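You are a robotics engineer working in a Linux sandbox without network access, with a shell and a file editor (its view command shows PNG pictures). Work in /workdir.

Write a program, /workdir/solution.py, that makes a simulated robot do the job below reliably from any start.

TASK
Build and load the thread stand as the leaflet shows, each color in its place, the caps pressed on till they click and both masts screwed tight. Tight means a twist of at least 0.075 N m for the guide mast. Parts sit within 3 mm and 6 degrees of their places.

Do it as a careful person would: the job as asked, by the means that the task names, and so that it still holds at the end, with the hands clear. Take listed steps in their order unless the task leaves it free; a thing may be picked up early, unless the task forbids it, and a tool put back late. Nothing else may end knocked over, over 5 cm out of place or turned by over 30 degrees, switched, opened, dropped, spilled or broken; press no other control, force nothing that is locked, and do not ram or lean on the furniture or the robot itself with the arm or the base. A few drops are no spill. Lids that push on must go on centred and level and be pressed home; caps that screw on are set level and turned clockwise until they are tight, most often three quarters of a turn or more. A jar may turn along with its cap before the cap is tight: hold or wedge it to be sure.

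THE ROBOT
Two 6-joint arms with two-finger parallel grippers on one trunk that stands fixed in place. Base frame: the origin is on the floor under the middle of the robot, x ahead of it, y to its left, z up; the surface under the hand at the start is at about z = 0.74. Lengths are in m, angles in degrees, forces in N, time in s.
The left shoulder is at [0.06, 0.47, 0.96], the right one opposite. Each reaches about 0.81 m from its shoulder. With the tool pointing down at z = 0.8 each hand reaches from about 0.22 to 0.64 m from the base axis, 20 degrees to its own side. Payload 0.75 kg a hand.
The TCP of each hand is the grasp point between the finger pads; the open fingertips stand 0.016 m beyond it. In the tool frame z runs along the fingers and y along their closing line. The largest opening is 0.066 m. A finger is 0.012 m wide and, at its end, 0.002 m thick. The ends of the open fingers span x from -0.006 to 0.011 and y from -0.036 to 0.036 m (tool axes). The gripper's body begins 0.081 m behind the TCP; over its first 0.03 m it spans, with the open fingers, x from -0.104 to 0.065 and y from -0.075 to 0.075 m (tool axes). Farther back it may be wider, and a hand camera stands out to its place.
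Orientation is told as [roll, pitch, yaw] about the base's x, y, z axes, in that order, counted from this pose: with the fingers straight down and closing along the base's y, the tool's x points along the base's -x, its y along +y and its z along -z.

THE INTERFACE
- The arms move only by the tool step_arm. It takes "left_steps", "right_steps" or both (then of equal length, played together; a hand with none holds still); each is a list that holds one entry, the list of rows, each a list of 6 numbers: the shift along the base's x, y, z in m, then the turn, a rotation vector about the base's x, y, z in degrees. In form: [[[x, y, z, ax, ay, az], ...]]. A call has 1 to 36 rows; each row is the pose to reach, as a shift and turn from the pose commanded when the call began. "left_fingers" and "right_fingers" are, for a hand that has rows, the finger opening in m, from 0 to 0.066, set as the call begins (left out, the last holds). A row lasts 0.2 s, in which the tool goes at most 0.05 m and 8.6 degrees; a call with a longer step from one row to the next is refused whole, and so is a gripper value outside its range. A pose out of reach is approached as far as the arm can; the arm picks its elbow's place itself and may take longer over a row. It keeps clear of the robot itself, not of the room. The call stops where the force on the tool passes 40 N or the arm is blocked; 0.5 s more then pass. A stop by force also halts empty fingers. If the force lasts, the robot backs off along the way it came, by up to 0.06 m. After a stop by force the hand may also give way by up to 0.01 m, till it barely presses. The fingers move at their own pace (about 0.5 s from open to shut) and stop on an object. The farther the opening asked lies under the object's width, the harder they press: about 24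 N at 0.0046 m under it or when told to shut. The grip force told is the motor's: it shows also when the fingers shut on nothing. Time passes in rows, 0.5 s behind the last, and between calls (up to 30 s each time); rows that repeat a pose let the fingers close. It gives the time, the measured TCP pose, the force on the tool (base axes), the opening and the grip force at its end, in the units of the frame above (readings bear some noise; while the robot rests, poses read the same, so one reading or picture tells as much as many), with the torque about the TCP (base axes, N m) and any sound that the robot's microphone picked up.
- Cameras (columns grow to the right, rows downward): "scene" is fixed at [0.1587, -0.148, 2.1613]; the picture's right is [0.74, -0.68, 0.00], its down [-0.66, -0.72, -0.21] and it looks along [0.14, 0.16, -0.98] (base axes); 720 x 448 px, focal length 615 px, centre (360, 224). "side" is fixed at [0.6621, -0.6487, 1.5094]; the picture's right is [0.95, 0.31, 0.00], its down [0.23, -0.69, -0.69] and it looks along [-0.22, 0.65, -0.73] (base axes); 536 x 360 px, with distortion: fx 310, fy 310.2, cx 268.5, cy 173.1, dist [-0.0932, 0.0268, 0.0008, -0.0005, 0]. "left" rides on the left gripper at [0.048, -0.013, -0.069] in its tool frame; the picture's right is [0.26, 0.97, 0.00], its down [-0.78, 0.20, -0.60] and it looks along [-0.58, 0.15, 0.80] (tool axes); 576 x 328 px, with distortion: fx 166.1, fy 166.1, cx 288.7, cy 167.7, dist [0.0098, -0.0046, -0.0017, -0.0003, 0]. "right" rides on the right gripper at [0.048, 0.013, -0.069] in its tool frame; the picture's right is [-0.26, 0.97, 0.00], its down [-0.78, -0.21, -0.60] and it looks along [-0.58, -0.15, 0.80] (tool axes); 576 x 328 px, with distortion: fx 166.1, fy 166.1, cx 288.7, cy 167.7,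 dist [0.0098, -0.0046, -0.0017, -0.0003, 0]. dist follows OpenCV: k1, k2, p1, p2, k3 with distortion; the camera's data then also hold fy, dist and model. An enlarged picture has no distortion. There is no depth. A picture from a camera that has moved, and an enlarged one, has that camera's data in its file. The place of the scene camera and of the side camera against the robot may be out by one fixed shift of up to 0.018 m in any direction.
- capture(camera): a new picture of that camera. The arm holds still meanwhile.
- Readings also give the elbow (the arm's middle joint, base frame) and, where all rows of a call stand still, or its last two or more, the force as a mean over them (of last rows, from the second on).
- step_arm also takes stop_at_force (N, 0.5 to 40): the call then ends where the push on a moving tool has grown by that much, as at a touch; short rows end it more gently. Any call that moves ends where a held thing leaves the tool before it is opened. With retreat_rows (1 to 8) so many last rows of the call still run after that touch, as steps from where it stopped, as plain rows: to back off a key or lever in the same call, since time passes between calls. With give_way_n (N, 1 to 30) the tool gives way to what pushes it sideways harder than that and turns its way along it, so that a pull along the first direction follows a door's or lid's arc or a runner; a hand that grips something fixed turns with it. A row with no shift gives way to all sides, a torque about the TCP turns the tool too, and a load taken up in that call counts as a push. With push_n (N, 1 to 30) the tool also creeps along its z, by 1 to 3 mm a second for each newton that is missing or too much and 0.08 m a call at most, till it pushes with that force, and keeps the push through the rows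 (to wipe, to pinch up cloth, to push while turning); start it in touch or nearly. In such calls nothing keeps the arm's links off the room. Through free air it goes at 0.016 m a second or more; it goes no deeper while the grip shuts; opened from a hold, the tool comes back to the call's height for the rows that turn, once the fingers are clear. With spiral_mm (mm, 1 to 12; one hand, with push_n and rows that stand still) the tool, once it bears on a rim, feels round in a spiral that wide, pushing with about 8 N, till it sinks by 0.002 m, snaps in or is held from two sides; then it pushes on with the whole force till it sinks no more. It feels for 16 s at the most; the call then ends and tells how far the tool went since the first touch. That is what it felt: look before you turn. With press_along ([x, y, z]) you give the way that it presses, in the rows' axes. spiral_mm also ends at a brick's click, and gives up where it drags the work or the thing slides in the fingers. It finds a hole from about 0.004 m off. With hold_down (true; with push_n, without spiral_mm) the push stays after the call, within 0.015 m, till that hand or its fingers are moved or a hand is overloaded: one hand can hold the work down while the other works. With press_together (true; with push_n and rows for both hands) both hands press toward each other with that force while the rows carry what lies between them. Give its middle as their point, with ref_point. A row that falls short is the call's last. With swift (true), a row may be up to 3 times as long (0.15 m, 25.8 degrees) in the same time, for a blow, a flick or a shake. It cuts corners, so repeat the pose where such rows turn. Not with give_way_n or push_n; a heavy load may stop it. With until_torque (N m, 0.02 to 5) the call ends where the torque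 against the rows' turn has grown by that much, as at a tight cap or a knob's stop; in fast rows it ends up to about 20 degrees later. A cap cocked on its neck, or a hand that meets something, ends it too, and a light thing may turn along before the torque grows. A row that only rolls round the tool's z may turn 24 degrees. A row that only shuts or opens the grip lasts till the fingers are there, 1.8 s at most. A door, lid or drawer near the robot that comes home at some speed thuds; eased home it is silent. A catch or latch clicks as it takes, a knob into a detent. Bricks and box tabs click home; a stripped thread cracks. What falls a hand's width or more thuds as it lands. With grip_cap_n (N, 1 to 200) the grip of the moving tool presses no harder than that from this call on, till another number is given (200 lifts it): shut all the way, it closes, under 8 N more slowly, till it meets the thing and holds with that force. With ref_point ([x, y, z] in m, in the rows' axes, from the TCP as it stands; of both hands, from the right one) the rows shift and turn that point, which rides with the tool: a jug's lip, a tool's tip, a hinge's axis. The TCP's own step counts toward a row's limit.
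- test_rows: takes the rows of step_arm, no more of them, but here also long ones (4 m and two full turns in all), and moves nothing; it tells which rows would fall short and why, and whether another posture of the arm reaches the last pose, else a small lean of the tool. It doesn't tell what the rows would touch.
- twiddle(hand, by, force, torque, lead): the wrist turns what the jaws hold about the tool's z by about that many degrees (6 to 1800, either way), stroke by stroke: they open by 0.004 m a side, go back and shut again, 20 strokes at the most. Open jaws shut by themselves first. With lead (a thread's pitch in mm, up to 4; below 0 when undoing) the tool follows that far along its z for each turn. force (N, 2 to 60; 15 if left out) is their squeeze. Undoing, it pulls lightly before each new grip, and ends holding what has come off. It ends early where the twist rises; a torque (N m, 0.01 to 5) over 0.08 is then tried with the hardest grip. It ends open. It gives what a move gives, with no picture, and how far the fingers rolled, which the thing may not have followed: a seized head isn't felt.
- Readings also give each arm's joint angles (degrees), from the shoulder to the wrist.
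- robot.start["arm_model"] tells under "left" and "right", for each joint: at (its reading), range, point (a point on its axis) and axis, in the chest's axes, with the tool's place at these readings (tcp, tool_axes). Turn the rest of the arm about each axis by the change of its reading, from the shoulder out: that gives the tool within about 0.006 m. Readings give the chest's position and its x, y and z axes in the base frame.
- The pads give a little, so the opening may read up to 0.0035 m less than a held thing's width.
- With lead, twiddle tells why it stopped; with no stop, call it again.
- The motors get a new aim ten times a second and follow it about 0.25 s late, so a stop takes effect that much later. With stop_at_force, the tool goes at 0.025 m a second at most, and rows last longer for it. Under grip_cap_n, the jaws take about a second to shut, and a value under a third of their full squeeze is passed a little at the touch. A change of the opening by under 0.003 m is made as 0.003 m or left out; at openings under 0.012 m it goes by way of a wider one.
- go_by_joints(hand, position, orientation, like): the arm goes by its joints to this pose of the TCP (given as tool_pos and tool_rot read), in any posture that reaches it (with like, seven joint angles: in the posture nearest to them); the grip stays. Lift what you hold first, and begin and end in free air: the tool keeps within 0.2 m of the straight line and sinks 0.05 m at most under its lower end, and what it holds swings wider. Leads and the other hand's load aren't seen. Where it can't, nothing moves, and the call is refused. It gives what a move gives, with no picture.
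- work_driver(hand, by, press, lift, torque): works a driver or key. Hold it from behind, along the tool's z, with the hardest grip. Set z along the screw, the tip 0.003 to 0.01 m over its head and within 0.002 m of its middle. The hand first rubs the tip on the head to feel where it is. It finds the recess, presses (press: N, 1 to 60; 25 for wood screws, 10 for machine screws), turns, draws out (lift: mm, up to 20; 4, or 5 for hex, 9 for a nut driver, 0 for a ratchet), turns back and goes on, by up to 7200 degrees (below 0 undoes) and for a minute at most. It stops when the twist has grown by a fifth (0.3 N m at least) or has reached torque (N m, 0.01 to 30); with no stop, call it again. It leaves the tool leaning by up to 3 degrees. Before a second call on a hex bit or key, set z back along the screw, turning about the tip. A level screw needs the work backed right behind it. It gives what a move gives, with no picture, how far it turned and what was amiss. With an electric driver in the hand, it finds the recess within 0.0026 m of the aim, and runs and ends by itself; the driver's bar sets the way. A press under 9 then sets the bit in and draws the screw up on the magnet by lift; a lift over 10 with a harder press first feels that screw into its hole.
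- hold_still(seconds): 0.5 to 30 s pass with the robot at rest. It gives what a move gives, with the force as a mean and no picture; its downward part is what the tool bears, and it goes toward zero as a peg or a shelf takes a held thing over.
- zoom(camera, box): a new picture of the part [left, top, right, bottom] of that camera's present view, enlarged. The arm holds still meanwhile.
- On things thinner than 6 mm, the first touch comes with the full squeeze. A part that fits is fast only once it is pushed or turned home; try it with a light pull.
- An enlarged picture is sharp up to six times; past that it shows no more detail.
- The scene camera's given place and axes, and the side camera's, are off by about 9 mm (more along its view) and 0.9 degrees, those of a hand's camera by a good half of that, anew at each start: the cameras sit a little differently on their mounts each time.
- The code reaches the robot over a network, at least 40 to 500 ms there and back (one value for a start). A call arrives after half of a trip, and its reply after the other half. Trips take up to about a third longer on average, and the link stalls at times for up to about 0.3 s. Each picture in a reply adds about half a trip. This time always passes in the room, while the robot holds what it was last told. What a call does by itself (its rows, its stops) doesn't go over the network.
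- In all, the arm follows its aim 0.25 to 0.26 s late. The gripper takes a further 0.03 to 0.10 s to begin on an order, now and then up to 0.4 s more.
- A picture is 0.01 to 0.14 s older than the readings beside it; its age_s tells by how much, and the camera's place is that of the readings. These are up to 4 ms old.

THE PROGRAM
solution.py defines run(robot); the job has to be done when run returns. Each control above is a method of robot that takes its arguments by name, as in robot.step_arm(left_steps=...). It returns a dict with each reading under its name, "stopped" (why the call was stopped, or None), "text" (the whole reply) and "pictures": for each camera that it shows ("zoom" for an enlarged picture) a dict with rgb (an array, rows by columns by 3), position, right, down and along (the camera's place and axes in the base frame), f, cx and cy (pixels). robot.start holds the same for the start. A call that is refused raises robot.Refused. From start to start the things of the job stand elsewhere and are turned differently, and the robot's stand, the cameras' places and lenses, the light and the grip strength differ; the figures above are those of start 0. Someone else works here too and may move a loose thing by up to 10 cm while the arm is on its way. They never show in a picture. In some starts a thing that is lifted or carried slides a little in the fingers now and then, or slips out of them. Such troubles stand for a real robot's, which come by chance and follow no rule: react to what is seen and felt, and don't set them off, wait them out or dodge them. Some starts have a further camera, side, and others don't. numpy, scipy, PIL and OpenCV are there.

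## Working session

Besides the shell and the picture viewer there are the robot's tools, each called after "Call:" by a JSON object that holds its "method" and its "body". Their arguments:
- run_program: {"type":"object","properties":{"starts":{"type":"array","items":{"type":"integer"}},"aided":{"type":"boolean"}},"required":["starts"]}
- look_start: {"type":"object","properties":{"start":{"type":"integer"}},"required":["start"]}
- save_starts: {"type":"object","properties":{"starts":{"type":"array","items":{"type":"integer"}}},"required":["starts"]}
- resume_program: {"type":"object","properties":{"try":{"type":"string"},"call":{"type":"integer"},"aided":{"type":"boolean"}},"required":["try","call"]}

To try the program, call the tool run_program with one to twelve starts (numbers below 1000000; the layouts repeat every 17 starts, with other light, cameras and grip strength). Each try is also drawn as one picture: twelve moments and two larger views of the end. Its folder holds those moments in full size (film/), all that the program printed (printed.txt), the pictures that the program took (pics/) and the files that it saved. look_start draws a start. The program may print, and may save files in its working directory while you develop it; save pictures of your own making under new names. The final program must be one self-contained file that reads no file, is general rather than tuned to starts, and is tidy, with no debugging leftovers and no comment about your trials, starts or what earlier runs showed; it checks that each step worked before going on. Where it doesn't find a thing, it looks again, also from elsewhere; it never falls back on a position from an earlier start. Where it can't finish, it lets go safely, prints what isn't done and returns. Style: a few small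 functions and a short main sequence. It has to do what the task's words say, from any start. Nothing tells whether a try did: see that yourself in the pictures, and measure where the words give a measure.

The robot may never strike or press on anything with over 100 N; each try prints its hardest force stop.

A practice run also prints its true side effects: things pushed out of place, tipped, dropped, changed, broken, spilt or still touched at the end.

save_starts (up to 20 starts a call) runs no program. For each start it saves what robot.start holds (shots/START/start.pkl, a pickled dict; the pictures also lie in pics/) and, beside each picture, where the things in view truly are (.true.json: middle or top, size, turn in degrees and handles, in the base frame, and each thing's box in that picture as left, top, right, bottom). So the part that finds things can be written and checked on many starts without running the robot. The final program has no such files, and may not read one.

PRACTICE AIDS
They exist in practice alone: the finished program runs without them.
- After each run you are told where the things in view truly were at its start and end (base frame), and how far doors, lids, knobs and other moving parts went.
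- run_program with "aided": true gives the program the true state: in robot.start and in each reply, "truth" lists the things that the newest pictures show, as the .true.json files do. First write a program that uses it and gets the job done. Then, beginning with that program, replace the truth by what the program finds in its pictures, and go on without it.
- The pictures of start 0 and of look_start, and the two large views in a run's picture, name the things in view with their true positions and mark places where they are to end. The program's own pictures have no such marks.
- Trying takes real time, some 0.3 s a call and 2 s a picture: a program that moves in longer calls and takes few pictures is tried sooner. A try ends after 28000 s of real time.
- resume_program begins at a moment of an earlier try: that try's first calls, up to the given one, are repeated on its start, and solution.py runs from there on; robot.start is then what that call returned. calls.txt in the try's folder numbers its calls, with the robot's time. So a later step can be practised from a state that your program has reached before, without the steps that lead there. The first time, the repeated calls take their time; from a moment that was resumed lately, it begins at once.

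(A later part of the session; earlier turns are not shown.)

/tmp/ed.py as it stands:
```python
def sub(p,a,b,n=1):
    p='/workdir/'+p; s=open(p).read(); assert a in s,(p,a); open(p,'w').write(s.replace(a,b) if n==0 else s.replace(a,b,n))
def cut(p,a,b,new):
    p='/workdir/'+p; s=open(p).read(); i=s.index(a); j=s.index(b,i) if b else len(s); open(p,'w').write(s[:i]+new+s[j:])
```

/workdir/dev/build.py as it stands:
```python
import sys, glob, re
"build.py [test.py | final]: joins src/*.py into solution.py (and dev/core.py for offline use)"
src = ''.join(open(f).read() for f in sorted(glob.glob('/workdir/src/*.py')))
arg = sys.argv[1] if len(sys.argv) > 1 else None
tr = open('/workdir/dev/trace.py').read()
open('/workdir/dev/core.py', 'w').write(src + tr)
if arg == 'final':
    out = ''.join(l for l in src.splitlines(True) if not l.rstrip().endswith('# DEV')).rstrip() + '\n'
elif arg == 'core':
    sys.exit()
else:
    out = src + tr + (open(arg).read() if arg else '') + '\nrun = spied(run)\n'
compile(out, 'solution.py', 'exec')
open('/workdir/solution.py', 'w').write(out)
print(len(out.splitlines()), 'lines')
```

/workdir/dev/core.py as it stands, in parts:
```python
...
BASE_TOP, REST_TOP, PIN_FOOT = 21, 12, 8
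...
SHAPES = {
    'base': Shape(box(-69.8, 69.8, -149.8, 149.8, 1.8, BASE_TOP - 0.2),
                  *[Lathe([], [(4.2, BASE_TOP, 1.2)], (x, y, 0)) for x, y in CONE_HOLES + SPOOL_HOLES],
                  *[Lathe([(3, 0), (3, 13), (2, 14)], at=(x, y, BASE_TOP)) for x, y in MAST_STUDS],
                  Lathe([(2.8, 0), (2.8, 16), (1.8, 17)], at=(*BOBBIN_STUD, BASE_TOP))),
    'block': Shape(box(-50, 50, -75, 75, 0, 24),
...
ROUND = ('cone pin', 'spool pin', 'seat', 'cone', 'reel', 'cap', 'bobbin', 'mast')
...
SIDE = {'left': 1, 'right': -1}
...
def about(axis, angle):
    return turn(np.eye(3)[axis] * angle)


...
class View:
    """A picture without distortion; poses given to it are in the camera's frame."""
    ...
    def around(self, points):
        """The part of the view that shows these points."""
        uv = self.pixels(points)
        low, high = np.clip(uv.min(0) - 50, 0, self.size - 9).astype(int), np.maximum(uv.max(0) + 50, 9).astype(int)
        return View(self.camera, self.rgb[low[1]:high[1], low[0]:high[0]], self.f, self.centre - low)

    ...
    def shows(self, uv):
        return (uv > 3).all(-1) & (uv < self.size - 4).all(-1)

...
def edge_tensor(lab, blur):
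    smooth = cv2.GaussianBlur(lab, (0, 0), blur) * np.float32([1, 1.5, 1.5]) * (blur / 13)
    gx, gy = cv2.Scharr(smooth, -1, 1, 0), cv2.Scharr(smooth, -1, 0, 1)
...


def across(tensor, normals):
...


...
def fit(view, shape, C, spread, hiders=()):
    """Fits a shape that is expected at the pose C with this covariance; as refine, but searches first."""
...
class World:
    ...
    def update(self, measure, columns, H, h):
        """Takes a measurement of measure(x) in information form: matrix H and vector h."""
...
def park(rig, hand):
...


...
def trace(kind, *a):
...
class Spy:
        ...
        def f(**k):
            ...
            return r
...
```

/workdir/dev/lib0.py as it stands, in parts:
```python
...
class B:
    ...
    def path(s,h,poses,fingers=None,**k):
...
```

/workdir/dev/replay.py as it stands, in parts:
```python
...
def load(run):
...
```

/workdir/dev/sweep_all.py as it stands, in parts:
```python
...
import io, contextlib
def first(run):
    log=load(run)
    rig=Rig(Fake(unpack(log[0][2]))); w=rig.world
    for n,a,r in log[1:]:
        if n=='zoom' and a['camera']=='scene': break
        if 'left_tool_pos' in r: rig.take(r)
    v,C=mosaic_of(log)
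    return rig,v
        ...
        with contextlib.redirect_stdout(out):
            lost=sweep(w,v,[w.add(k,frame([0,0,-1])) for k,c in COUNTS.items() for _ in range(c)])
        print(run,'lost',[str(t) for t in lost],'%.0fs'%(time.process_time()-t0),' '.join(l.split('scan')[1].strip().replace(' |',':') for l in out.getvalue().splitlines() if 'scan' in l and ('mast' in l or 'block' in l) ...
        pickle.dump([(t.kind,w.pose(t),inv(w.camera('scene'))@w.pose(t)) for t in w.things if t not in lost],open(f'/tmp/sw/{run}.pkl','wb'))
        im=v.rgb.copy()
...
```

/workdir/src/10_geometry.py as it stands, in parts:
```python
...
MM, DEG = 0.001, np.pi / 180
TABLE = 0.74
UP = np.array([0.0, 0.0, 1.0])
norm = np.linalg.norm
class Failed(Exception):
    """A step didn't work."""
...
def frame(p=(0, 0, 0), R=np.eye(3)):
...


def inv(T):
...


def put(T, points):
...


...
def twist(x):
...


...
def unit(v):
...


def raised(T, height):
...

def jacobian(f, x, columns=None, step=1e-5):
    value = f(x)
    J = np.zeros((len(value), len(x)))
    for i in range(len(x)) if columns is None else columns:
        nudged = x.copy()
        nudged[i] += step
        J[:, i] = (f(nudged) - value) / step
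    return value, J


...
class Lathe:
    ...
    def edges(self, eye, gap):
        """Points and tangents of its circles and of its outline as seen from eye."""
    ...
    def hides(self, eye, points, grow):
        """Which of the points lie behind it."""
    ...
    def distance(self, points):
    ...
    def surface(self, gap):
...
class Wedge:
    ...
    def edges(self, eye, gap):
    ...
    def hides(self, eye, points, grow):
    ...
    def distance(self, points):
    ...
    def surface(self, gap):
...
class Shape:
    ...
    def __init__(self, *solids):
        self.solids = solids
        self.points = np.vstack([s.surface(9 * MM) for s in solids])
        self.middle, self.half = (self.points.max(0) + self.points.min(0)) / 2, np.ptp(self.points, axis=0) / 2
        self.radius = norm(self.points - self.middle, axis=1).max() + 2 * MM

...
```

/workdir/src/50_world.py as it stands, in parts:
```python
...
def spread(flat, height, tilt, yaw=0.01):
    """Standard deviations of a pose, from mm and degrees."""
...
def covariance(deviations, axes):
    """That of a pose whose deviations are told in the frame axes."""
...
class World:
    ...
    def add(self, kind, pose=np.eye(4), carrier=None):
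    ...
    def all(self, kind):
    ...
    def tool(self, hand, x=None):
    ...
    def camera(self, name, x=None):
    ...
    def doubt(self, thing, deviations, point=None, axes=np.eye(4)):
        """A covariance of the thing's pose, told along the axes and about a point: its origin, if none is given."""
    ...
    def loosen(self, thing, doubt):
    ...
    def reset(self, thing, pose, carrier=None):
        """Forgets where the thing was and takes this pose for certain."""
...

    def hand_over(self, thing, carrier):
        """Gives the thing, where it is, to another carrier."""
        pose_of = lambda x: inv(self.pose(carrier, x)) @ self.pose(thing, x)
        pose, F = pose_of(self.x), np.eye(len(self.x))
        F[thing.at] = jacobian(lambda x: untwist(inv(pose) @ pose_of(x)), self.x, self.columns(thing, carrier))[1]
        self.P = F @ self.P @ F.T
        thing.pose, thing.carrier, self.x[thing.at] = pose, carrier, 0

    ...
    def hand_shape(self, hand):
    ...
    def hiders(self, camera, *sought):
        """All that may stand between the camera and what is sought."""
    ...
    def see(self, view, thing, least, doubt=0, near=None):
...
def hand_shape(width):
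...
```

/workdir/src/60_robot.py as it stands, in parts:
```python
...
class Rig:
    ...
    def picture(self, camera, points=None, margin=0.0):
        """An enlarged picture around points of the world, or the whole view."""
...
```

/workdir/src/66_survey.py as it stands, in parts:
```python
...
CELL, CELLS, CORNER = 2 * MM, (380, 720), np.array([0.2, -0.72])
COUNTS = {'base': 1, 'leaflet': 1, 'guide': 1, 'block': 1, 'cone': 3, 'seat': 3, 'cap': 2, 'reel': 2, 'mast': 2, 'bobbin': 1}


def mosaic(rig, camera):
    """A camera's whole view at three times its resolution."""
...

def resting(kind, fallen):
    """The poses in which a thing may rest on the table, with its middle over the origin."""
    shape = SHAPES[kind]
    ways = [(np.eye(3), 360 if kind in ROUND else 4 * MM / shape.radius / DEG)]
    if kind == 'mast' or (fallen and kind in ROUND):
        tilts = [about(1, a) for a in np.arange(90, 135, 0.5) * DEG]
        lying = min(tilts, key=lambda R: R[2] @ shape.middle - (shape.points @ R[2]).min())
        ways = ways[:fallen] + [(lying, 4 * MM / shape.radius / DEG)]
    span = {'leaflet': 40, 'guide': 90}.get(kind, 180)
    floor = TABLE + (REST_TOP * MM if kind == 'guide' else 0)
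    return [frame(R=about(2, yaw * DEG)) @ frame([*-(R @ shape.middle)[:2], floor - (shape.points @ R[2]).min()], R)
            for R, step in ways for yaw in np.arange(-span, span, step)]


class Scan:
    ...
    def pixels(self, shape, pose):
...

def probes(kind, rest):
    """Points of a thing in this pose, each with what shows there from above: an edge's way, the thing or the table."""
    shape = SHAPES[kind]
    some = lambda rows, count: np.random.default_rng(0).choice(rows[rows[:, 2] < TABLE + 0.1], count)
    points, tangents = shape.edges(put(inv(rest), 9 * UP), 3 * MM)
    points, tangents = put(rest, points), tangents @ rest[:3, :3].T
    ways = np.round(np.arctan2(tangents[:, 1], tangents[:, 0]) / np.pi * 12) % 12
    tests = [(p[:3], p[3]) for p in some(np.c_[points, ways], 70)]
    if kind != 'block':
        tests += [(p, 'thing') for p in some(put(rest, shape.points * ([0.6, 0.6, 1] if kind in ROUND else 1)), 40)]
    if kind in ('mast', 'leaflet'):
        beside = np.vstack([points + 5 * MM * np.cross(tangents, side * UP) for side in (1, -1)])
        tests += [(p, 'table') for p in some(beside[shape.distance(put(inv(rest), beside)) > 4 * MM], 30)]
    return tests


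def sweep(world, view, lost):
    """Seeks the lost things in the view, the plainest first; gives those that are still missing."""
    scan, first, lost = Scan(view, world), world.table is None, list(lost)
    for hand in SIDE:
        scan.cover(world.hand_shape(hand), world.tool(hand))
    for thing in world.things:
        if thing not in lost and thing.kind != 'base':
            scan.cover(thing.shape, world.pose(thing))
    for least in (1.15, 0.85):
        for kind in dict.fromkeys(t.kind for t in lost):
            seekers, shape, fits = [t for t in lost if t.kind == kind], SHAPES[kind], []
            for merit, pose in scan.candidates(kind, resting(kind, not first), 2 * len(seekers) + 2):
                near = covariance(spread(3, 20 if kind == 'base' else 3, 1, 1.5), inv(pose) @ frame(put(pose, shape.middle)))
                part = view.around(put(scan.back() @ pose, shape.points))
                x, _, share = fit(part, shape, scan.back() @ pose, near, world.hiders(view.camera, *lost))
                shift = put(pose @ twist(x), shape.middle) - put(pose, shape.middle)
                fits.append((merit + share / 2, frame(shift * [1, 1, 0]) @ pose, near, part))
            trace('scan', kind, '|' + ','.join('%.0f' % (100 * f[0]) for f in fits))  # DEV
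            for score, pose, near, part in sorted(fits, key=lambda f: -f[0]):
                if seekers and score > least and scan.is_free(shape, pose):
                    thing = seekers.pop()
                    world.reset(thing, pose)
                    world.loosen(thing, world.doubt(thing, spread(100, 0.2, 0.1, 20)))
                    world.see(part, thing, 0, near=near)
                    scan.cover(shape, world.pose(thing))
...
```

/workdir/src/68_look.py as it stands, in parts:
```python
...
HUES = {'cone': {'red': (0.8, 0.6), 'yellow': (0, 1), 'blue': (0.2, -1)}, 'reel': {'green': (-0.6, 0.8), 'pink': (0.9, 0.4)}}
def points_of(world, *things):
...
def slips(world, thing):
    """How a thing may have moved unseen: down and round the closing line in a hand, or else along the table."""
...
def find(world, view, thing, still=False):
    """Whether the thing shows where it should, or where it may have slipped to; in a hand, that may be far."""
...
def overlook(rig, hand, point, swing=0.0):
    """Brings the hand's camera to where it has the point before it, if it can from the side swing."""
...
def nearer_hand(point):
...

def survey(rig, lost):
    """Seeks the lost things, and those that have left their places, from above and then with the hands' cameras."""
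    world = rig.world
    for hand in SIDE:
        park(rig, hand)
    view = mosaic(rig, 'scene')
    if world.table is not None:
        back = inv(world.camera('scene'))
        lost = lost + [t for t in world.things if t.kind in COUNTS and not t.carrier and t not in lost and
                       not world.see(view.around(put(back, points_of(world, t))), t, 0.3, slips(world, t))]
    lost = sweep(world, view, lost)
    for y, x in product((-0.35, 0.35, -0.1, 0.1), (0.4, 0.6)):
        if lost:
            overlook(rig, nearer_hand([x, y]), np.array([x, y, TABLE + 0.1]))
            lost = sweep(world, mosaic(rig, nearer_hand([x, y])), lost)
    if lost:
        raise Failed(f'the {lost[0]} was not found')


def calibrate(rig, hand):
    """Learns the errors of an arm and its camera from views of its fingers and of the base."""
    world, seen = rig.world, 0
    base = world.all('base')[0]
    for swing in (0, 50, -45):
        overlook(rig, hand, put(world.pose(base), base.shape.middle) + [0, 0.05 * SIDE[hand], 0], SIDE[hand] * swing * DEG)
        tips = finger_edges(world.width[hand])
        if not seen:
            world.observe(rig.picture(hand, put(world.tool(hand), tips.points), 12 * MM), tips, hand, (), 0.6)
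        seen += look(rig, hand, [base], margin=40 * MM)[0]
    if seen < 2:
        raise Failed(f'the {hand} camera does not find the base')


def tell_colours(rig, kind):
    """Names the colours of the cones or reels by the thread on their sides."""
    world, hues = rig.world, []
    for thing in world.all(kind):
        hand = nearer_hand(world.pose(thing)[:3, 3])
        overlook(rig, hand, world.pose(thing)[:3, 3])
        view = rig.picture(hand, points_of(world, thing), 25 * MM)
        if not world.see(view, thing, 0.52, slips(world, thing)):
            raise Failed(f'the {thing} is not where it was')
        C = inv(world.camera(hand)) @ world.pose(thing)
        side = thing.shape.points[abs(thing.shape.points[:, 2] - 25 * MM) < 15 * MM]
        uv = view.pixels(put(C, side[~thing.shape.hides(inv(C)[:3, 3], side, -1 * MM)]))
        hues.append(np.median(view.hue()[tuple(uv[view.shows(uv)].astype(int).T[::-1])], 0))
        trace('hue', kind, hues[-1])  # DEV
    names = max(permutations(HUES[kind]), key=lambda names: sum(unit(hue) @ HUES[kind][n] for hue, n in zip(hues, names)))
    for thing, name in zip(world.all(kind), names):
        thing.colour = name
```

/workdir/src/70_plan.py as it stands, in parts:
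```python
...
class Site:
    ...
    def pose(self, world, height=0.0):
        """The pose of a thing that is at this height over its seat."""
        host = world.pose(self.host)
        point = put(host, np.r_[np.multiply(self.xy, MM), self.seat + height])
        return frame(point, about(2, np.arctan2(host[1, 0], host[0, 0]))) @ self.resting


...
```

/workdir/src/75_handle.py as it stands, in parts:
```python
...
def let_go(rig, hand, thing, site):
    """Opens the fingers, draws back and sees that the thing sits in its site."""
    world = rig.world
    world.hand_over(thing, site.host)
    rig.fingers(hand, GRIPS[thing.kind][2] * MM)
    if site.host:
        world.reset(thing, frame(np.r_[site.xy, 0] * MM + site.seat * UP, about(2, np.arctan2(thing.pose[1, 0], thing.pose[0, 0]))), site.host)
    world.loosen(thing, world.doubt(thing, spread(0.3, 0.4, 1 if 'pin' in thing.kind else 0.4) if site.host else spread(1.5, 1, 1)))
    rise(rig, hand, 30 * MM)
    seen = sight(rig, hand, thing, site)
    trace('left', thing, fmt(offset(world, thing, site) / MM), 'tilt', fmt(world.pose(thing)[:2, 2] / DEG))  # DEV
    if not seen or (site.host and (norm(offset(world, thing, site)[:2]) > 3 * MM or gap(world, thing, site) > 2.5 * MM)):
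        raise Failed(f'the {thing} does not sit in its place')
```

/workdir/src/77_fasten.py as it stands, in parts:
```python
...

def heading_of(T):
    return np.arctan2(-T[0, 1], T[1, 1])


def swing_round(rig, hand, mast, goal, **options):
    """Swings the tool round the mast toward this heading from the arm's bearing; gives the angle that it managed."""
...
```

```bash
cd /workdir; cp -r src /tmp/src_bak1; cat > /tmp/e3.py <<'E'
exec(open('/tmp/ed.py').read())
# geometry: surface points per solid
sub('src/10_geometry.py','''        self.solids = solids
        self.points = np.vstack([s.surface(9 * MM) for s in solids])
''','''        self.solids, self.surfaces = solids, [s.surface(9 * MM) for s in solids]
        self.points = np.vstack(self.surfaces)
''')
sub('src/10_geometry.py','''def jacobian(''','''def yaw_of(T):
    return np.arctan2(-T[0, 1], T[1, 1])


def jacobian(''')
sub('src/77_fasten.py','''def heading_of(T):
    return np.arctan2(-T[0, 1], T[1, 1])


''','')
sub('src/77_fasten.py','heading_of','yaw_of',0)
sub('src/70_plan.py','np.arctan2(host[1, 0], host[0, 0])','yaw_of(host)')
sub('src/75_handle.py','np.arctan2(thing.pose[1, 0], thing.pose[0, 0])','yaw_of(thing.pose)')
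sub('src/50_world.py','''    def hand_over(self''','''    def lose(self, thing):
        """Sinks a thing whose place isn't known under the floor, where it is in nobody's way."""
        self.reset(thing, raised(self.pose(thing), -9))

    def is_lost(self, thing):
        return self.pose(thing)[2, 3] < 0

    def lost(self):
        return [t for t in self.things if not t.carrier and self.is_lost(t)]

    def hand_over(self''')
cut('src/66_survey.py','def resting','def probes','''def resting(kind, known=None):
    """The poses in which a thing may rest on the table, with its middle over the origin.

    One that was known in a pose before may have fallen since, or else has about kept its way.
    """
    shape, floor = SHAPES[kind], TABLE + (REST_TOP * MM if kind == 'guide' else 0)
    span, step = {'leaflet': 40, 'guide': 90}.get(kind, 180) * DEG, 4 * MM / shape.radius
    yaws = np.arange(-span, span, step)
    if kind in ROUND:
        lying = min((about(1, a * DEG) for a in np.arange(90, 135, 0.5)),
                    key=lambda R: R[2] @ shape.middle - (shape.points @ R[2]).min())
        ways = [np.eye(3)] * ('pin' not in kind and (kind != 'mast' or known is not None))
        ways += [about(2, yaw) @ lying for yaw in yaws if kind == 'mast' or known is not None]
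    elif known is None or kind == 'guide':
        ways = [about(2, yaw) for yaw in yaws]
    else:
        ways = [about(2, yaw_of(known) + yaw) for yaw in yaws if abs(yaw) < 50 * DEG]
    return [frame([*-(R @ shape.middle)[:2], floor - (shape.points @ R[2]).min()], R) for R in ways]


class Scan:
    """Slides the shapes of things over the table, as one view shows it."""

    def __init__(self, view, world):
        self.world = world
        self.view = View(view.camera, cv2.pyrDown(view.rgb), view.f / 2, view.centre / 2)
        hue = np.uint8(np.clip(self.view.hue() * 200 + 128, 1, 255))
        middle = self.sample(hue, TABLE)[75:250, 110:610]
        grounds = {'large': np.median(middle[middle.all(2)], 0), 'small': np.dstack([cv2.medianBlur(h, 61) for h in cv2.split(hue)])}
        tensor, axes = edge_tensor(self.view.lab, 1), self.back()[:2, :2]
        self.cues = {way: np.uint8(np.minimum(across(tensor, np.float32(unit(axes @ [-np.sin(a), np.cos(a)]))), 8) * 8)
                     for way, a in enumerate(np.arange(12) * np.pi / 12)}
        for size, ground in grounds.items():
            self.cues[size, 'thing'] = np.uint8(np.minimum(norm(hue - np.float32(ground), axis=2) * 2, 64))
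            self.cues[size, 'ground'] = 64 - self.cues[size, 'thing']
        self.free = np.ones(hue.shape[:2], np.uint8)

    def back(self):
        return inv(self.world.camera(self.view.camera))

    def sample(self, image, height):
        """The image as it falls on the grid at this height."""
        K = np.c_[np.eye(3, 2) * self.view.f, np.r_[self.view.centre, 1]]
        H = K @ self.back()[:3] @ np.c_[[0, CELL, 0, 0], [CELL, 0, 0, 0], np.r_[CORNER, height, 1]]
        before = np.add.outer(np.arange(CELLS[0]) * H[2, 1], np.arange(CELLS[1]) * H[2, 0]) + H[2, 2] > 0
        return (cv2.warpPerspective(image, H, CELLS[::-1], flags=cv2.INTER_NEAREST | cv2.WARP_INVERSE_MAP).T * before.T).T

    def cover(self, shape, pose):
        """Leaves out what a known thing accounts for."""
        for points in shape.surfaces:
            seen = put(self.back() @ pose, points)
            if (seen[:, 2] > 0.01).any():
                hull = cv2.convexHull(self.view.pixels(seen[seen[:, 2] > 0.01]).astype(np.int32))
                cv2.fillConvexPoly(self.free, hull, 0)
                cv2.polylines(self.free, [hull], True, 0, 2)

    def is_free(self, shape, pose):
        uv = self.view.pixels(put(self.back() @ pose, shape.points))
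        u, v = uv[self.view.shows(uv)].astype(int).T
        return len(u) > 0 and self.free[v, u].mean() > 0.6

    def table(self):
        """Points of the table's top, well within its edges."""
        wood = cv2.morphologyEx(np.uint8(self.sample(self.cues['large', 'ground'], TABLE) > 26), cv2.MORPH_OPEN, np.ones((9, 9)))
        _, labels, stats, _ = cv2.connectedComponentsWithStats(wood)
        hull = cv2.convexHull(cv2.findNonZero(np.uint8(labels == 1 + stats[1:, 4].argmax())))
        inner = cv2.erode(cv2.fillConvexPoly(0 * wood, hull, 1), np.ones((41, 41)), borderValue=0)
        return np.insert(CORNER + np.argwhere(inner[::20, ::20]) * 20 * CELL, 2, TABLE, 1)

    def candidates(self, kind, rests, count):
        """Merit and pose of the best few places for a thing that lies in one of the poses rests."""
        @lru_cache(80)
        def layer(cue, height):
            return np.uint16(self.sample(self.cues[cue] * ('ground' in str(cue) or self.free), height))

        (nx, ny), best, which = CELLS, np.zeros(CELLS, np.uint16), np.zeros(CELLS, int)
        for i, rest in enumerate(rests):
            merit, tests = np.zeros_like(best), probes(kind, rest)
            for (x, y, z), cue in tests:
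                dx, dy = round(x / CELL), round(y / CELL)
                merit[max(-dx, 0):nx - max(dx, 0), max(-dy, 0):ny - max(dy, 0)] += \\
                    layer(cue, round(z / 0.008) * 0.008)[max(dx, 0):nx + min(dx, 0), max(dy, 0):ny + min(dy, 0)]
            np.putmask(which, merit > best, i)
            np.maximum(best, merit, best)
        peaks = np.argwhere((best == cv2.dilate(best, np.ones((13, 13)))) & (best > 0))
        peaks = peaks[np.argsort(best[tuple(peaks.T)])[::-1][:count]]
        return [(best[i, j] / len(tests) / 64, frame([*CORNER + np.array([i, j]) * CELL, 0]) @ rests[which[i, j]])
                for i, j in peaks]


''')
cut('src/66_survey.py','def probes',None,'''def probes(kind, rest):
    """Points of a thing in this pose, each with what shows there from above: an edge's way, the thing or the ground."""
    shape, size = SHAPES[kind], 'large' if kind in ('base', 'leaflet') else 'small'
    some = lambda rows, count: np.random.default_rng(0).choice(rows[rows[:, 2] < TABLE + 0.1], count)
    points, tangents = shape.edges(put(inv(rest), 9 * UP), 3 * MM)
    points, tangents = put(rest, points), tangents @ rest[:3, :3].T
    ways = np.round(np.arctan2(tangents[:, 1], tangents[:, 0]) / np.pi * 12) % 12
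    tests = [(p[:3], p[3]) for p in some(np.c_[points, ways], 70)]
    if kind != 'block':
        tests += [(p, (size, 'thing')) for p in some(put(rest, shape.points * ([0.6, 0.6, 1] if kind in ROUND else 1)), 40)]
    if kind in ('mast', 'leaflet', 'cone pin', 'spool pin'):
        beside = np.vstack([points + 5 * MM * np.cross(tangents, side * UP) for side in (1, -1)])
        tests += [(p, (size, 'ground')) for p in some(beside[shape.distance(put(inv(rest), beside)) > 4 * MM], 30)]
    return tests


def on_top(world, camera, shape, pose):
    """The pose, lifted along the line of sight if that meets the base before the table."""
    base, middle = world.all('base')[0], put(pose, shape.middle)
    way = world.camera(camera)[:3, 3] - middle
    way *= BASE_TOP * MM / way[2]
    over = not world.is_lost(base) and (abs(put(inv(world.pose(base)), middle + way)[:2]) < base.shape.half[:2]).all()
    return frame(way * over) @ pose


def sweep(world, view):
    """Seeks the lost things in the view, the plainest first."""
    scan, first = Scan(view, world), world.table is None
    for hand in SIDE:
        scan.cover(world.hand_shape(hand), world.tool(hand))
    for thing in world.things:
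        if not world.is_lost(thing) and thing.kind != 'base':
            scan.cover(thing.shape, world.pose(thing))
    for least in (1.15, 0.85):
        for kind in dict.fromkeys(t.kind for t in world.lost()):
            seekers, shape, fits = [t for t in world.lost() if t.kind == kind], SHAPES[kind], []
            for merit, pose in scan.candidates(kind, resting(kind, None if first else seekers[0].pose), 2 * len(seekers) + 3):
                pose = on_top(world, view.camera, shape, pose)
                near = covariance(spread(3, 20 if kind == 'base' else 3, 1, 1.5), inv(pose) @ frame(put(pose, shape.middle)))
                part = view.around(put(scan.back() @ pose, shape.points))
                x, _, share = fit(part, shape, scan.back() @ pose, near, world.hiders(view.camera))
                shift = put(pose @ twist(x), shape.middle) - put(pose, shape.middle)
                fits.append((merit + share / 2, frame(shift * [1, 1, 0]) @ pose, near, part))
            trace('scan', kind, '|' + ','.join('%.0f' % (100 * f[0]) for f in fits))  # DEV
            for score, pose, near, part in sorted(fits, key=lambda f: -f[0]):
                if seekers and score > least and scan.is_free(shape, pose):
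                    thing = seekers.pop()
                    level = kind not in ('mast', 'guide') if first else kind in ('base', 'block', 'leaflet')
                    world.reset(thing, pose)
                    world.loosen(thing, world.doubt(thing, spread(100, 0.2, 0.1, 20) if level else spread(100, 5, 2, 20)))
                    world.see(part, thing, 0, near=near)
                    scan.cover(shape, world.pose(thing))
    if first:
        world.table = put(scan.back(), scan.table())
''')
cut('src/68_look.py','def survey','def calibrate','''def visit(rig, thing):
    """Looks at a thing from nearby, from other sides if need be; gives the view in which it was found, if any."""
    world = rig.world
    point = world.pose(thing)[:3, 3]
    for swing in (0, 50, -50):
        overlook(rig, nearer_hand(point), point, swing * DEG)
        view = rig.picture(nearer_hand(point), points_of(world, thing), 25 * MM)
        if find(world, view, thing):
            return view


def survey(rig):
    """Sees from above which things have left their places, and seeks them and all other lost things."""
    world = rig.world
    for hand in SIDE:
        park(rig, hand)
    view = mosaic(rig, 'scene')
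    for thing in world.things:
        if not thing.carrier and thing.kind not in ('rests', 'leaflet') and not world.is_lost(thing):
            part = view.around(put(inv(world.camera('scene')), points_of(world, thing)))
            if not world.see(part, thing, 0.3, slips(world, thing)):
                world.lose(thing)
    sweep(world, view)


def search(rig, things):
    """Seeks those of the things that are lost with the hands' cameras: where they last were, then all over the table."""
    world = rig.world
    spots = [t.pose[:2, 3] for t in things if world.is_lost(t)] + [(x, y) for y in (-0.35, -0.1, 0.1, 0.35) for x in (0.4, 0.6)]
    for spot in spots:
        if any(map(world.is_lost, things)):
            overlook(rig, nearer_hand(spot), np.r_[spot, TABLE + 0.06])
            sweep(world, mosaic(rig, nearer_hand(spot)))
    for thing in filter(world.is_lost, things):
        raise Failed(f'the {thing} was not found')


''')
cut('src/68_look.py','def tell_colours',None,'''def hue_of(rig, thing):
    """The colour of the thread on the side of a cone or reel."""
    world = rig.world
    view = visit(rig, thing)
    if not view:
        world.lose(thing)
        survey(rig)
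        search(rig, [thing])
        view = visit(rig, thing)
    if not view:
        raise Failed(f'the colour of the {thing.kind} was not seen')
    C = inv(world.camera(view.camera)) @ world.pose(thing)
    side = thing.shape.points[abs(thing.shape.points[:, 2] - 25 * MM) < 15 * MM]
    uv = view.pixels(put(C, side[~thing.shape.hides(inv(C)[:3, 3], side, -1 * MM)]))
    return np.median(view.hue()[tuple(uv[view.shows(uv)].astype(int).T[::-1])], 0)


def tell_colours(rig, kind):
    """Names the colours of the cones or reels that aren't in their places yet."""
    things = [t for t in rig.world.all(kind) if not t.done]
    names = [name for name in HUES[kind] if not any(t.done and t.colour == name for t in rig.world.things)]
    hues = [unit(hue_of(rig, thing)) for thing in things]
    trace('hue', kind, np.array(hues).ravel())  # DEV
    for thing, name in zip(things, max(permutations(names), key=lambda order: sum(map(np.dot, hues, map(HUES[kind].get, order))))):
        thing.colour = name
''')
E
python /tmp/e3.py; sed -i "s/lost=sweep(w,v,\[w.add(k,frame(\[0,0,-1\])) for k,c in COUNTS.items() for _ in range(c)\])/[w.add(k,frame([.5,0,-9])) for k,c in COUNTS.items() for _ in range(c)]; sweep(w,v); lost=w.lost()/" dev/sweep_all.py
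python - <<'E'
s=open('/workdir/dev/sweep_all.py').read()
a=s.index("        print(run,'lost'"); b=s.index("        pickle.dump")
s=s[:a]+'''        truth=pickle.load(open(f'/workdir/dev/sw_truth/{run}.pkl','rb')) if os.path.exists(f'/workdir/dev/sw_truth/{run}.pkl') else []
        bad=[]
        for k,p,c in truth:
            m=SHAPES[k].middle; uv=v.pixels(put(c,m))
            ok=[t for t in w.all(k) if t not in lost and norm(v.pixels(put(inv(w.camera('scene'))@w.pose(t),m))-uv)<(6 if k!='leaflet' else 40) and w.pose(t)[:3,2]@p[:3,2]>.98 and (k not in('base','block') or w.pose(t)[:3,0]@p[:3,0]>.98)]
            if not ok: bad.append(k)
        sc={}
        for l in out.getvalue().splitlines():
            if 'scan' in l: k,x=l.split('scan ')[1].split(' |'); sc.setdefault(k,sorted(map(int,x.split(',')))[::-1])
        print(run,'lost',[str(t) for t in lost],'bad',bad,'%.0fs'%(time.process_time()-t0),len(w.table),' '.join('%s %d/%d'%(k[:4],x[COUNTS[k]-1],x[COUNTS[k]]) for k,x in sc.items()),flush=True)
'''+s[b:]
open('/workdir/dev/sweep_all.py','w').write(s)
E
python dev/build.py core; export OMP_NUM_THREADS=1 OPENBLAS_NUM_THREADS=1; R=$(ls runs | grep "^011\|^012\|^029\|^033"); echo $R | xargs -n 15 -P 2 python dev/sweep_all.py 2>&1 | sort
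```

```text
011_start17 lost [] bad [] 13s 424 base 126/90 leaf 128/116 guid 142/109 bloc 114/72 cone 119/92 seat 126/94 cap 136/106 reel 132/72 mast 107/80 bobb 135/101
011_start18 lost [] bad [] 14s 462 base 131/82 leaf 143/107 guid 141/107 bloc 100/67 cone 123/89 seat 125/91 cap 131/110 reel 134/52 mast 99/82 bobb 127/80
011_start19 lost [] bad [] 12s 488 base 121/79 leaf 130/102 guid 132/99 bloc 91/61 cone 104/98 seat 129/92 cap 125/116 reel 140/98 mast 95/75 bobb 135/109
011_start20 lost [] bad [] 11s 477 base 122/83 leaf 121/103 guid 133/95 bloc 112/84 cone 114/109 seat 135/104 cap 129/123 reel 132/101 mast 119/91 bobb 144/114
011_start21 lost [] bad [] 13s 456 base 132/82 leaf 141/110 guid 142/109 bloc 112/81 cone 128/105 seat 133/101 cap 137/117 reel 130/82 mast 111/90 bobb 140/93
011_start22 lost [] bad [] 13s 444 base 123/90 leaf 121/103 guid 137/105 bloc 109/79 cone 127/103 seat 135/100 cap 136/112 reel 126/86 mast 111/83 bobb 131/90
011_start23 lost [] bad [] 17s 426 base 123/82 leaf 112/95 guid 140/109 bloc 109/82 cone 131/98 seat 136/96 cap 130/117 reel 127/84 mast 108/91 bobb 143/96
011_start24 lost [] bad [] 12s 486 base 121/84 leaf 122/106 guid 140/106 bloc 112/83 cone 128/99 seat 138/103 cap 124/120 reel 128/70 mast 101/98 bobb 132/94
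011_start25 lost [] bad [] 14s 430 base 131/86 leaf 131/113 guid 141/107 bloc 110/78 cone 116/87 seat 126/87 cap 130/101 reel 128/61 mast 113/91 bobb 137/84
012_start26 lost [] bad [] 14s 373 base 126/77 leaf 133/102 guid 137/110 bloc 115/80 cone 123/94 seat 123/95 cap 131/113 reel 129/71 mast 107/84 bobb 136/92
012_start27 lost [] bad [] 14s 495 base 116/80 leaf 121/101 guid 132/103 bloc 101/67 cone 116/100 seat 134/100 cap 125/119 reel 129/88 mast 104/93 bobb 129/97
012_start28 lost [] bad [] 15s 487 base 130/82 leaf 128/107 guid 137/102 bloc 111/73 cone 115/92 seat 128/98 cap 139/107 reel 130/81 mast 107/91 bobb 137/98
012_start29 lost [] bad [] 12s 484 base 125/83 leaf 131/106 guid 133/100 bloc 118/72 cone 111/110 seat 121/95 cap 138/109 reel 129/91 mast 108/93 bobb 149/101
012_start30 lost [] bad ['cone'] 15s 397 base 126/81 leaf 116/101 guid 134/103 bloc 99/71 cone 131/107 seat 136/100 cap 123/116 reel 129/72 mast 115/77 bobb 138/103
012_start31 lost [] bad [] 14s 434 base 131/74 leaf 119/101 guid 144/109 bloc 101/76 cone 115/98 seat 137/99 cap 127/115 reel 130/62 mast 110/104 bobb 126/80
012_start32 lost [] bad [] 15s 453 base 122/74 leaf 125/104 guid 138/110 bloc 106/72 cone 124/111 seat 129/93 cap 136/106 reel 129/70 mast 111/78 bobb 138/91
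012_start33 lost [] bad [] 12s 426 base 118/80 leaf 131/99 guid 144/108 bloc 101/75 cone 119/100 seat 134/98 cap 125/120 reel 130/62 mast 110/102 bobb 135/80
029_start34 lost [] bad [] 12s 458 base 128/81 leaf 116/98 guid 130/101 bloc 93/68 cone 134/117 seat 128/95 cap 120/115 reel 133/67 mast 115/87 bobb 132/90
029_start35 lost [] bad [] 13s 453 base 129/78 leaf 131/106 guid 141/108 bloc 101/70 cone 119/102 seat 123/96 cap 133/112 reel 132/60 mast 104/79 bobb 138/81
029_start39 lost [] bad [] 13s 451 base 121/83 leaf 123/102 guid 144/110 bloc 105/75 cone 127/99 seat 137/103 cap 129/108 reel 125/85 mast 111/81 bobb 129/101
029_start41 lost [] bad [] 11s 534 base 122/83 leaf 129/104 guid 132/103 bloc 107/76 cone 126/99 seat 135/103 cap 134/120 reel 129/70 mast 95/82 bobb 140/97
033_start45 lost [] bad ['cone'] 10s 437 base 130/83 leaf 122/104 guid 142/111 bloc 125/84 cone 124/106 seat 133/99 cap 135/112 reel 128/128 mast 118/97 bobb 144/89
033_start47 lost [] bad [] 14s 418 base 124/78 leaf 123/101 guid 133/104 bloc 101/72 cone 131/100 seat 138/95 cap 125/114 reel 128/78 mast 108/76 bobb 134/97
033_start48 lost [] bad [] 16s 383 base 113/82 leaf 146/107 guid 133/110 bloc 103/91 cone 123/97 seat 136/98 cap 130/116 reel 133/83 mast 93/87 bobb 141/90
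033_start50 lost [] bad [] 12s 422 base 123/79 leaf 120/100 guid 136/103 bloc 95/80 cone 116/97 seat 139/101 cap 130/125 reel 127/74 mast 118/106 bobb 125/68
033_start51 lost [] bad [] 16s 467 base 116/81 leaf 128/109 guid 142/110 bloc 94/64 cone 113/96 seat 126/86 cap 124/109 reel 126/90 mast 105/89 bobb 135/104
033_start55 lost [] bad [] 15s 450 base 126/79 leaf 122/101 guid 136/105 bloc 103/73 cone 125/97 seat 135/96 cap 126/111 reel 129/58 mast 108/82 bobb 133/97
033_start56 lost [] bad [] 14s 485 base 125/82 leaf 123/102 guid 141/105 bloc 110/78 cone 129/98 seat 136/96 cap 131/110 reel 127/74 mast 105/79 bobb 131/99
033_start60 lost [] bad [] 14s 401 base 118/77 leaf 133/106 guid 141/108 bloc 98/72 cone 117/93 seat 126/95 cap 123/110 reel 129/68 mast 107/107 bobb 134/83
```

```bash
cd /workdir; cat > /tmp/mv3.py <<'E'
import sys; sys.path.insert(0,'/workdir/dev')
from sweep_all import *
for run in sys.argv[1:]:
    rig,v=first(run); w=rig.world; w.add('base',frame([0,0,-9]))
    truth=pickle.load(open(f'/workdir/dev/sw_truth/{run}.pkl','rb'))
    w.scene_pose=truth[0][1]@inv(truth[0][2])
    scan=Scan(v,w)
    for hand in SIDE: scan.cover(w.hand_shape(hand), w.tool(hand))
    for k,p,c in truth:
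        if k in('leaflet','guide','block'): scan.cover(SHAPES[k],p)
    small=[(k,p) for k,p,c in truth if k in('cone','seat','cap','reel','bobbin')]
    S=[{} for _ in small]; none={}
    for kind in ('cone','seat','cap','reel','bobbin'):
        shape=SHAPES[kind]
        for merit,pose in scan.candidates(kind,resting(kind),14):
            near = covariance(spread(3,3, 1, 1.5), inv(pose) @ frame(put(pose, shape.middle)))
            part = v.around(put(scan.back() @ pose, shape.points))
            x, _, share = fit(part, shape, scan.back() @ pose, near, ())
            d=[norm((p-pose)[:2,3]) for k,p in small]; i=np.argmin(d); s=int(100*(merit+share/2))
            if d[i]<.035: S[i][kind]=max(S[i].get(kind,0),s)
            else: none[kind]=max(none.get(kind,0),s)
    out=[]
    for (k,p),s in zip(small,S):
        o=max((x for x in s if x!=k),key=s.get,default=None)
        if o and s.get(k,0)-s[o]<12: out.append('%s %d vs %s %d'%(k,s.get(k,0),o,s[o]))
    print(run,'; '.join(out),'| none',' '.join('%s %d'%(k[:4],x) for k,x in none.items()),flush=True)
E
export OMP_NUM_THREADS=1 OPENBLAS_NUM_THREADS=1; R=$(ls runs | grep "^011\|^012\|^029\|^033"); echo $R | xargs -n 15 -P 2 python /tmp/mv3.py 2>&1 | sort
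```

```text
011_start17 cone 117 vs cap 112; cone 131 vs cap 120; cone 129 vs cap 120 | none cone 74 seat 76 cap 86 reel 72 bobb 101
011_start18 cone 124 vs cap 116 | none cone 68 seat 66 cap 117 reel 70 bobb 99
011_start19 cone 111 vs cap 115; cone 124 vs bobbin 117 | none cone 67 seat 68 cap 84 reel 69 bobb 93
011_start20 cone 115 vs cap 116; cone 130 vs bobbin 120; cap 132 vs reel 128 | none cone 73 seat 80 cap 81 reel 72 bobb 104
011_start21 cone 129 vs cap 120 | none cone 76 seat 70 cap 80 reel 74 bobb 97
011_start22 cone 126 vs cap 121; cone 128 vs cap 119 | none cone 81 seat 75 cap 97 reel 86 bobb 104
011_start23 reel 124 vs cap 114 | none cone 70 seat 76 cap 84 reel 83 bobb 96
011_start24 cone 127 vs cap 127; reel 126 vs cap 121 | none cone 79 seat 78 cap 84 reel 71 bobb 95
011_start25 cone 116 vs cap 115 | none cone 66 seat 66 cap 83 reel 61 bobb 93
012_start26 cone 123 vs cap 117 | none cone 74 seat 78 cap 89 reel 72 bobb 90
012_start27 cone 119 vs bobbin 123; cone 131 vs cap 122 | none cone 82 seat 81 cap 85 reel 90 bobb 99
012_start28 cone 114 vs cap 119; cone 126 vs cap 119; cone 127 vs cap 119 | none cone 77 seat 81 cap 87 reel 83 bobb 100
012_start29 cap 143 vs reel 138 | none cone 78 seat 82 cap 111 reel 83 bobb 101
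012_start30 cone 130 vs cap 127; cap 123 vs bobbin 113; reel 126 vs cap 116 | none cone 74 seat 71 cap 84 reel 71 bobb 104
012_start31 cone 107 vs cap 118; cone 132 vs cap 122 | none cone 64 seat 71 cap 78 reel 72 bobb 87
012_start32 cone 125 vs cap 119; cap 137 vs reel 136 | none cone 69 seat 64 cap 84 reel 65 bobb 92
012_start33 cone 118 vs cap 119; cone 128 vs cap 120 | none cone 77 seat 71 cap 82 reel 70 bobb 89
029_start34 cone 117 vs bobbin 113; cap 120 vs bobbin 110 | none cone 81 seat 76 cap 84 reel 71 bobb 88
029_start35 cone 116 vs cap 116; cone 126 vs cap 115 | none cone 66 seat 66 cap 82 reel 63 bobb 92
029_start39 cone 126 vs cap 120; cone 129 vs cap 124 | none cone 76 seat 72 cap 91 reel 84 bobb 107
029_start41 cone 126 vs bobbin 121; cone 133 vs cap 125; reel 128 vs cap 118 | none cone 71 seat 82 cap 83 reel 74 bobb 97
033_start45 cone 122 vs cap 128; cone 132 vs cap 124 | none cone 82 seat 79 cap 82 reel 77 bobb 105
033_start47 cone 130 vs cap 120 | none cone 75 seat 75 cap 87 reel 77 bobb 101
033_start48 cone 120 vs cap 119 | none cone 72 seat 70 cap 79 reel 72 bobb 97
033_start50 cone 115 vs bobbin 115; cone 130 vs bobbin 119 | none cone 74 seat 67 cap 68 reel 68
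033_start51 cone 113 vs cap 111 | none cone 64 seat 74 cap 76 reel 70 bobb 86
033_start55 cone 124 vs bobbin 115 | none cone 73 seat 72 cap 84 reel 67 bobb 92
033_start56 cone 127 vs cap 121 | none cone 72 seat 70 cap 90 reel 77 bobb 99
033_start60  | none cone 69 seat 71 cap 77 reel 71 bobb 85
```

```bash
cd /workdir; cat > /tmp/e4.py <<'E'
exec(open('/tmp/ed.py').read())
sub('src/66_survey.py','''COUNTS = {'base': 1, 'leaflet': 1, 'guide': 1, 'block': 1, 'cone': 3, 'seat': 3, 'cap': 2, 'reel': 2, 'mast': 2, 'bobbin': 1}
''','''# For each kind, in the order in which they are sought: how many lie on the table, how their colour stands out,
# and the least score that counts as finding one.
Sought = namedtuple('Sought', 'count cue least')
SOUGHT = {'base': Sought(1, 'large', 0.92), 'leaflet': Sought(1, 'large', 0.9), 'guide': Sought(1, 'pale', 1.1),
          'block': Sought(1, None, 0.8), 'seat': Sought(3, 'pale', 1.0), 'reel': Sought(2, 'pale', 1.0),
          'cone': Sought(3, 'odd', 0.92), 'cap': Sought(2, 'orange', 1.0), 'bobbin': Sought(1, 'pale', 1.1),
          'mast': Sought(2, 'pale', 0.88), 'cone pin': Sought(0, 'odd', 0.95), 'spool pin': Sought(0, 'odd', 0.95)}
''')
cut('src/66_survey.py',"        grounds = {","        self.free = ",'''        wood, around = np.median(middle[middle.all(2)], 0), np.dstack([cv2.medianBlur(h, 61) for h in cv2.split(hue)])
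        change = hue - np.float32(around)
        colours = {'large': norm(hue - wood, axis=2), 'odd': norm(change, axis=2), 'orange': change[..., 0]}
        self.cues = {name: np.uint8(np.clip(2 * strength, 0, 64)) for name, strength in colours.items()}
        self.cues['pale'] = cv2.subtract(self.cues['odd'], self.cues['orange'])
        self.cues.update(wood=64 - self.cues['large'], ground=64 - self.cues['odd'])
        tensor, axes = edge_tensor(self.view.lab, 1), self.back()[:2, :2]
        for way, a in enumerate(np.arange(12) * np.pi / 12):
            self.cues[way] = np.uint8(np.minimum(across(tensor, np.float32(unit(axes @ [-np.sin(a), np.cos(a)]))), 8) * 8)
''')
sub('src/66_survey.py',"self.cues['large', 'ground']","self.cues['wood']")
sub('src/66_survey.py',"('ground' in str(cue) or self.free)","(cue in ('wood', 'ground') or self.free)")
sub('src/66_survey.py',"shape, size = SHAPES[kind], 'large' if kind in ('base', 'leaflet') else 'small'","shape, cue = SHAPES[kind], SOUGHT[kind].cue")
sub('src/66_survey.py',"if kind != 'block':\n        tests += [(p, (size, 'thing'))","if cue:\n        tests += [(p, cue)")
sub('src/66_survey.py',"        tests += [(p, (size, 'ground')) for p in some(beside[shape.distance(put(inv(rest), beside)) > 4 * MM], 30)]",
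"        beside = beside[shape.distance(put(inv(rest), beside)) > 4 * MM]\n        tests += [(p, 'wood' if cue == 'large' else 'ground') for p in some(beside, 30)]")
sub('src/66_survey.py',"for least in (1.15, 0.85):","for margin in (0.12, 0):")
sub('src/66_survey.py',"score > least and","score > SOUGHT[kind].least + margin and")
sub('dev/sweep_all.py',"def first(run):","COUNTS={k:s.count for k,s in SOUGHT.items()}\ndef first(run):")
E
python /tmp/e4.py; python dev/build.py core; export OMP_NUM_THREADS=1 OPENBLAS_NUM_THREADS=1; R=$(ls runs | grep "^011\|^012\|^029\|^033"); echo $R | xargs -n 15 -P 2 python dev/sweep_all.py 2>&1 | sort | cut -c5-
```

```text
start17 lost [] bad [] 11s 434 base 126/90 leaf 128/116 guid 142/109 bloc 114/72 seat 124/90 reel 118/100 cone 120/88 cap 135/77 bobb 138/99 mast 103/78
start18 lost [] bad [] 11s 462 base 131/82 leaf 143/107 guid 141/101 bloc 100/67 seat 124/95 reel 129/99 cone 123/84 cap 129/71 bobb 129/90 mast 100/75
start19 lost [] bad [] 12s 480 base 121/79 leaf 130/102 guid 132/99 bloc 91/61 seat 128/112 reel 136/104 cone 112/92 cap 125/56 bobb 136/95 mast 94/76
start20 lost [] bad [] 11s 478 base 122/83 leaf 121/103 guid 133/95 bloc 112/84 seat 134/103 reel 130/106 cone 115/109 cap 127/64 bobb 144/102 mast 120/91
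start21 lost [] bad [] 11s 460 base 132/82 leaf 141/110 guid 142/109 bloc 112/81 seat 133/114 reel 130/105 cone 126/105 cap 136/63 bobb 139/94 mast 111/88
start22 lost [] bad [] 11s 444 base 123/90 leaf 121/103 guid 137/105 bloc 109/79 seat 135/115 reel 122/106 cone 121/97 cap 136/66 bobb 131/105 mast 112/83
start23 lost [] bad [] 11s 423 base 123/82 leaf 112/95 guid 140/109 bloc 109/72 seat 135/109 reel 119/108 cone 127/82 cap 127/65 bobb 142/97 mast 105/73
start24 lost [] bad [] 11s 486 base 121/84 leaf 122/106 guid 140/106 bloc 112/83 seat 138/117 reel 119/115 cone 129/82 cap 123/82 bobb 127/94 mast 99/89
start25 lost [] bad [] 12s 432 base 131/86 leaf 131/113 guid 141/107 bloc 110/78 seat 126/96 reel 123/100 cone 116/86 cap 129/78 bobb 138/93 mast 114/81
start26 lost [] bad [] 11s 379 base 126/77 leaf 133/102 guid 137/110 bloc 115/80 seat 123/102 reel 129/96 cone 123/85 cap 131/68 bobb 137/90 mast 107/76
start27 lost [] bad [] 10s 495 base 116/80 leaf 121/101 guid 132/103 bloc 101/67 seat 135/112 reel 127/106 cone 120/82 cap 125/83 bobb 127/100 mast 102/79
start28 lost [] bad [] 10s 485 base 130/82 leaf 128/107 guid 137/102 bloc 111/73 seat 127/96 reel 116/104 cone 116/89 cap 138/78 bobb 138/97 mast 108/83
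start29 lost ['cap'] bad ['cone', 'cap'] 10s 483 base 125/83 leaf 131/106 guid 133/100 bloc 118/72 seat 119/114 reel 118/108 cone 113/110 cap 81/78 bobb 150/150 mast 106/73
start30 lost [] bad [] 10s 397 base 126/81 leaf 116/101 guid 133/103 bloc 99/71 seat 137/110 reel 127/126 cone 130/78 cap 124/61 bobb 137/106 mast 115/74
start31 lost [] bad [] 9s 434 base 131/74 leaf 119/101 guid 144/109 bloc 101/76 seat 137/105 reel 132/125 cone 115/98 cap 130/61 bobb 127/85 mast 109/94
start32 lost [] bad [] 12s 453 base 122/74 leaf 125/104 guid 137/109 bloc 106/72 seat 130/102 reel 124/118 cone 124/112 cap 136/54 bobb 138/91 mast 113/87
start33 lost [] bad [] 10s 426 base 118/80 leaf 131/99 guid 144/108 bloc 101/75 seat 135/118 reel 126/117 cone 129/118 cap 125/64 bobb 134/87 mast 111/101
start34 lost [] bad [] 10s 458 base 128/81 leaf 116/98 guid 130/101 bloc 93/68 seat 128/123 reel 133/117 cone 118/80 cap 123/80 bobb 132/84 mast 115/81
start35 lost [] bad [] 11s 451 base 129/78 leaf 131/106 guid 141/108 bloc 101/70 seat 124/103 reel 131/98 cone 118/91 cap 133/74 bobb 138/96 mast 103/70
start39 lost [] bad [] 12s 452 base 121/83 leaf 123/102 guid 144/110 bloc 105/75 seat 136/109 reel 121/105 cone 128/88 cap 131/67 bobb 128/106 mast 111/76
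start41 lost [] bad [] 11s 535 base 122/83 leaf 129/104 guid 132/103 bloc 107/76 seat 134/113 reel 123/119 cone 128/90 cap 135/83 bobb 140/99 mast 96/79
start45 lost [] bad ['cone'] 10s 438 base 130/83 leaf 122/104 guid 142/111 bloc 125/84 seat 134/113 reel 116/111 cone 122/106 cap 135/81 bobb 143/105 mast 117/94
start47 lost [] bad [] 11s 418 base 124/78 leaf 123/101 guid 133/104 bloc 101/72 seat 138/107 reel 128/118 cone 130/79 cap 124/61 bobb 135/103 mast 107/74
start48 lost ['mast'] bad ['base', 'mast'] 13s 394 base 113/82 leaf 142/106 guid 141/110 bloc 107/77 seat 134/107 reel 128/105 cone 121/93 cap 132/61 bobb 142/94 mast 93/85
start50 lost [] bad [] 11s 422 base 123/79 leaf 120/100 guid 136/103 bloc 95/80 seat 140/117 reel 128/107 cone 118/86 cap 124/66 bobb 127/73 mast 117/100
start51 lost [] bad [] 12s 461 base 116/81 leaf 128/109 guid 142/110 bloc 94/64 seat 126/87 reel 118/89 cone 115/82 cap 124/75 bobb 133/85 mast 104/74
start55 lost [] bad [] 11s 450 base 126/79 leaf 122/101 guid 136/104 bloc 103/73 seat 134/111 reel 121/107 cone 125/88 cap 124/71 bobb 131/92 mast 109/76
start56 lost [] bad [] 10s 485 base 125/82 leaf 123/102 guid 141/105 bloc 110/78 seat 136/116 reel 120/109 cone 128/86 cap 133/66 bobb 133/103 mast 105/78
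start60 lost [] bad [] 10s 401 base 118/77 leaf 133/106 guid 141/108 bloc 98/72 seat 127/103 reel 128/84 cone 117/79 cap 123/72 bobb 136/83 mast 107/73
```

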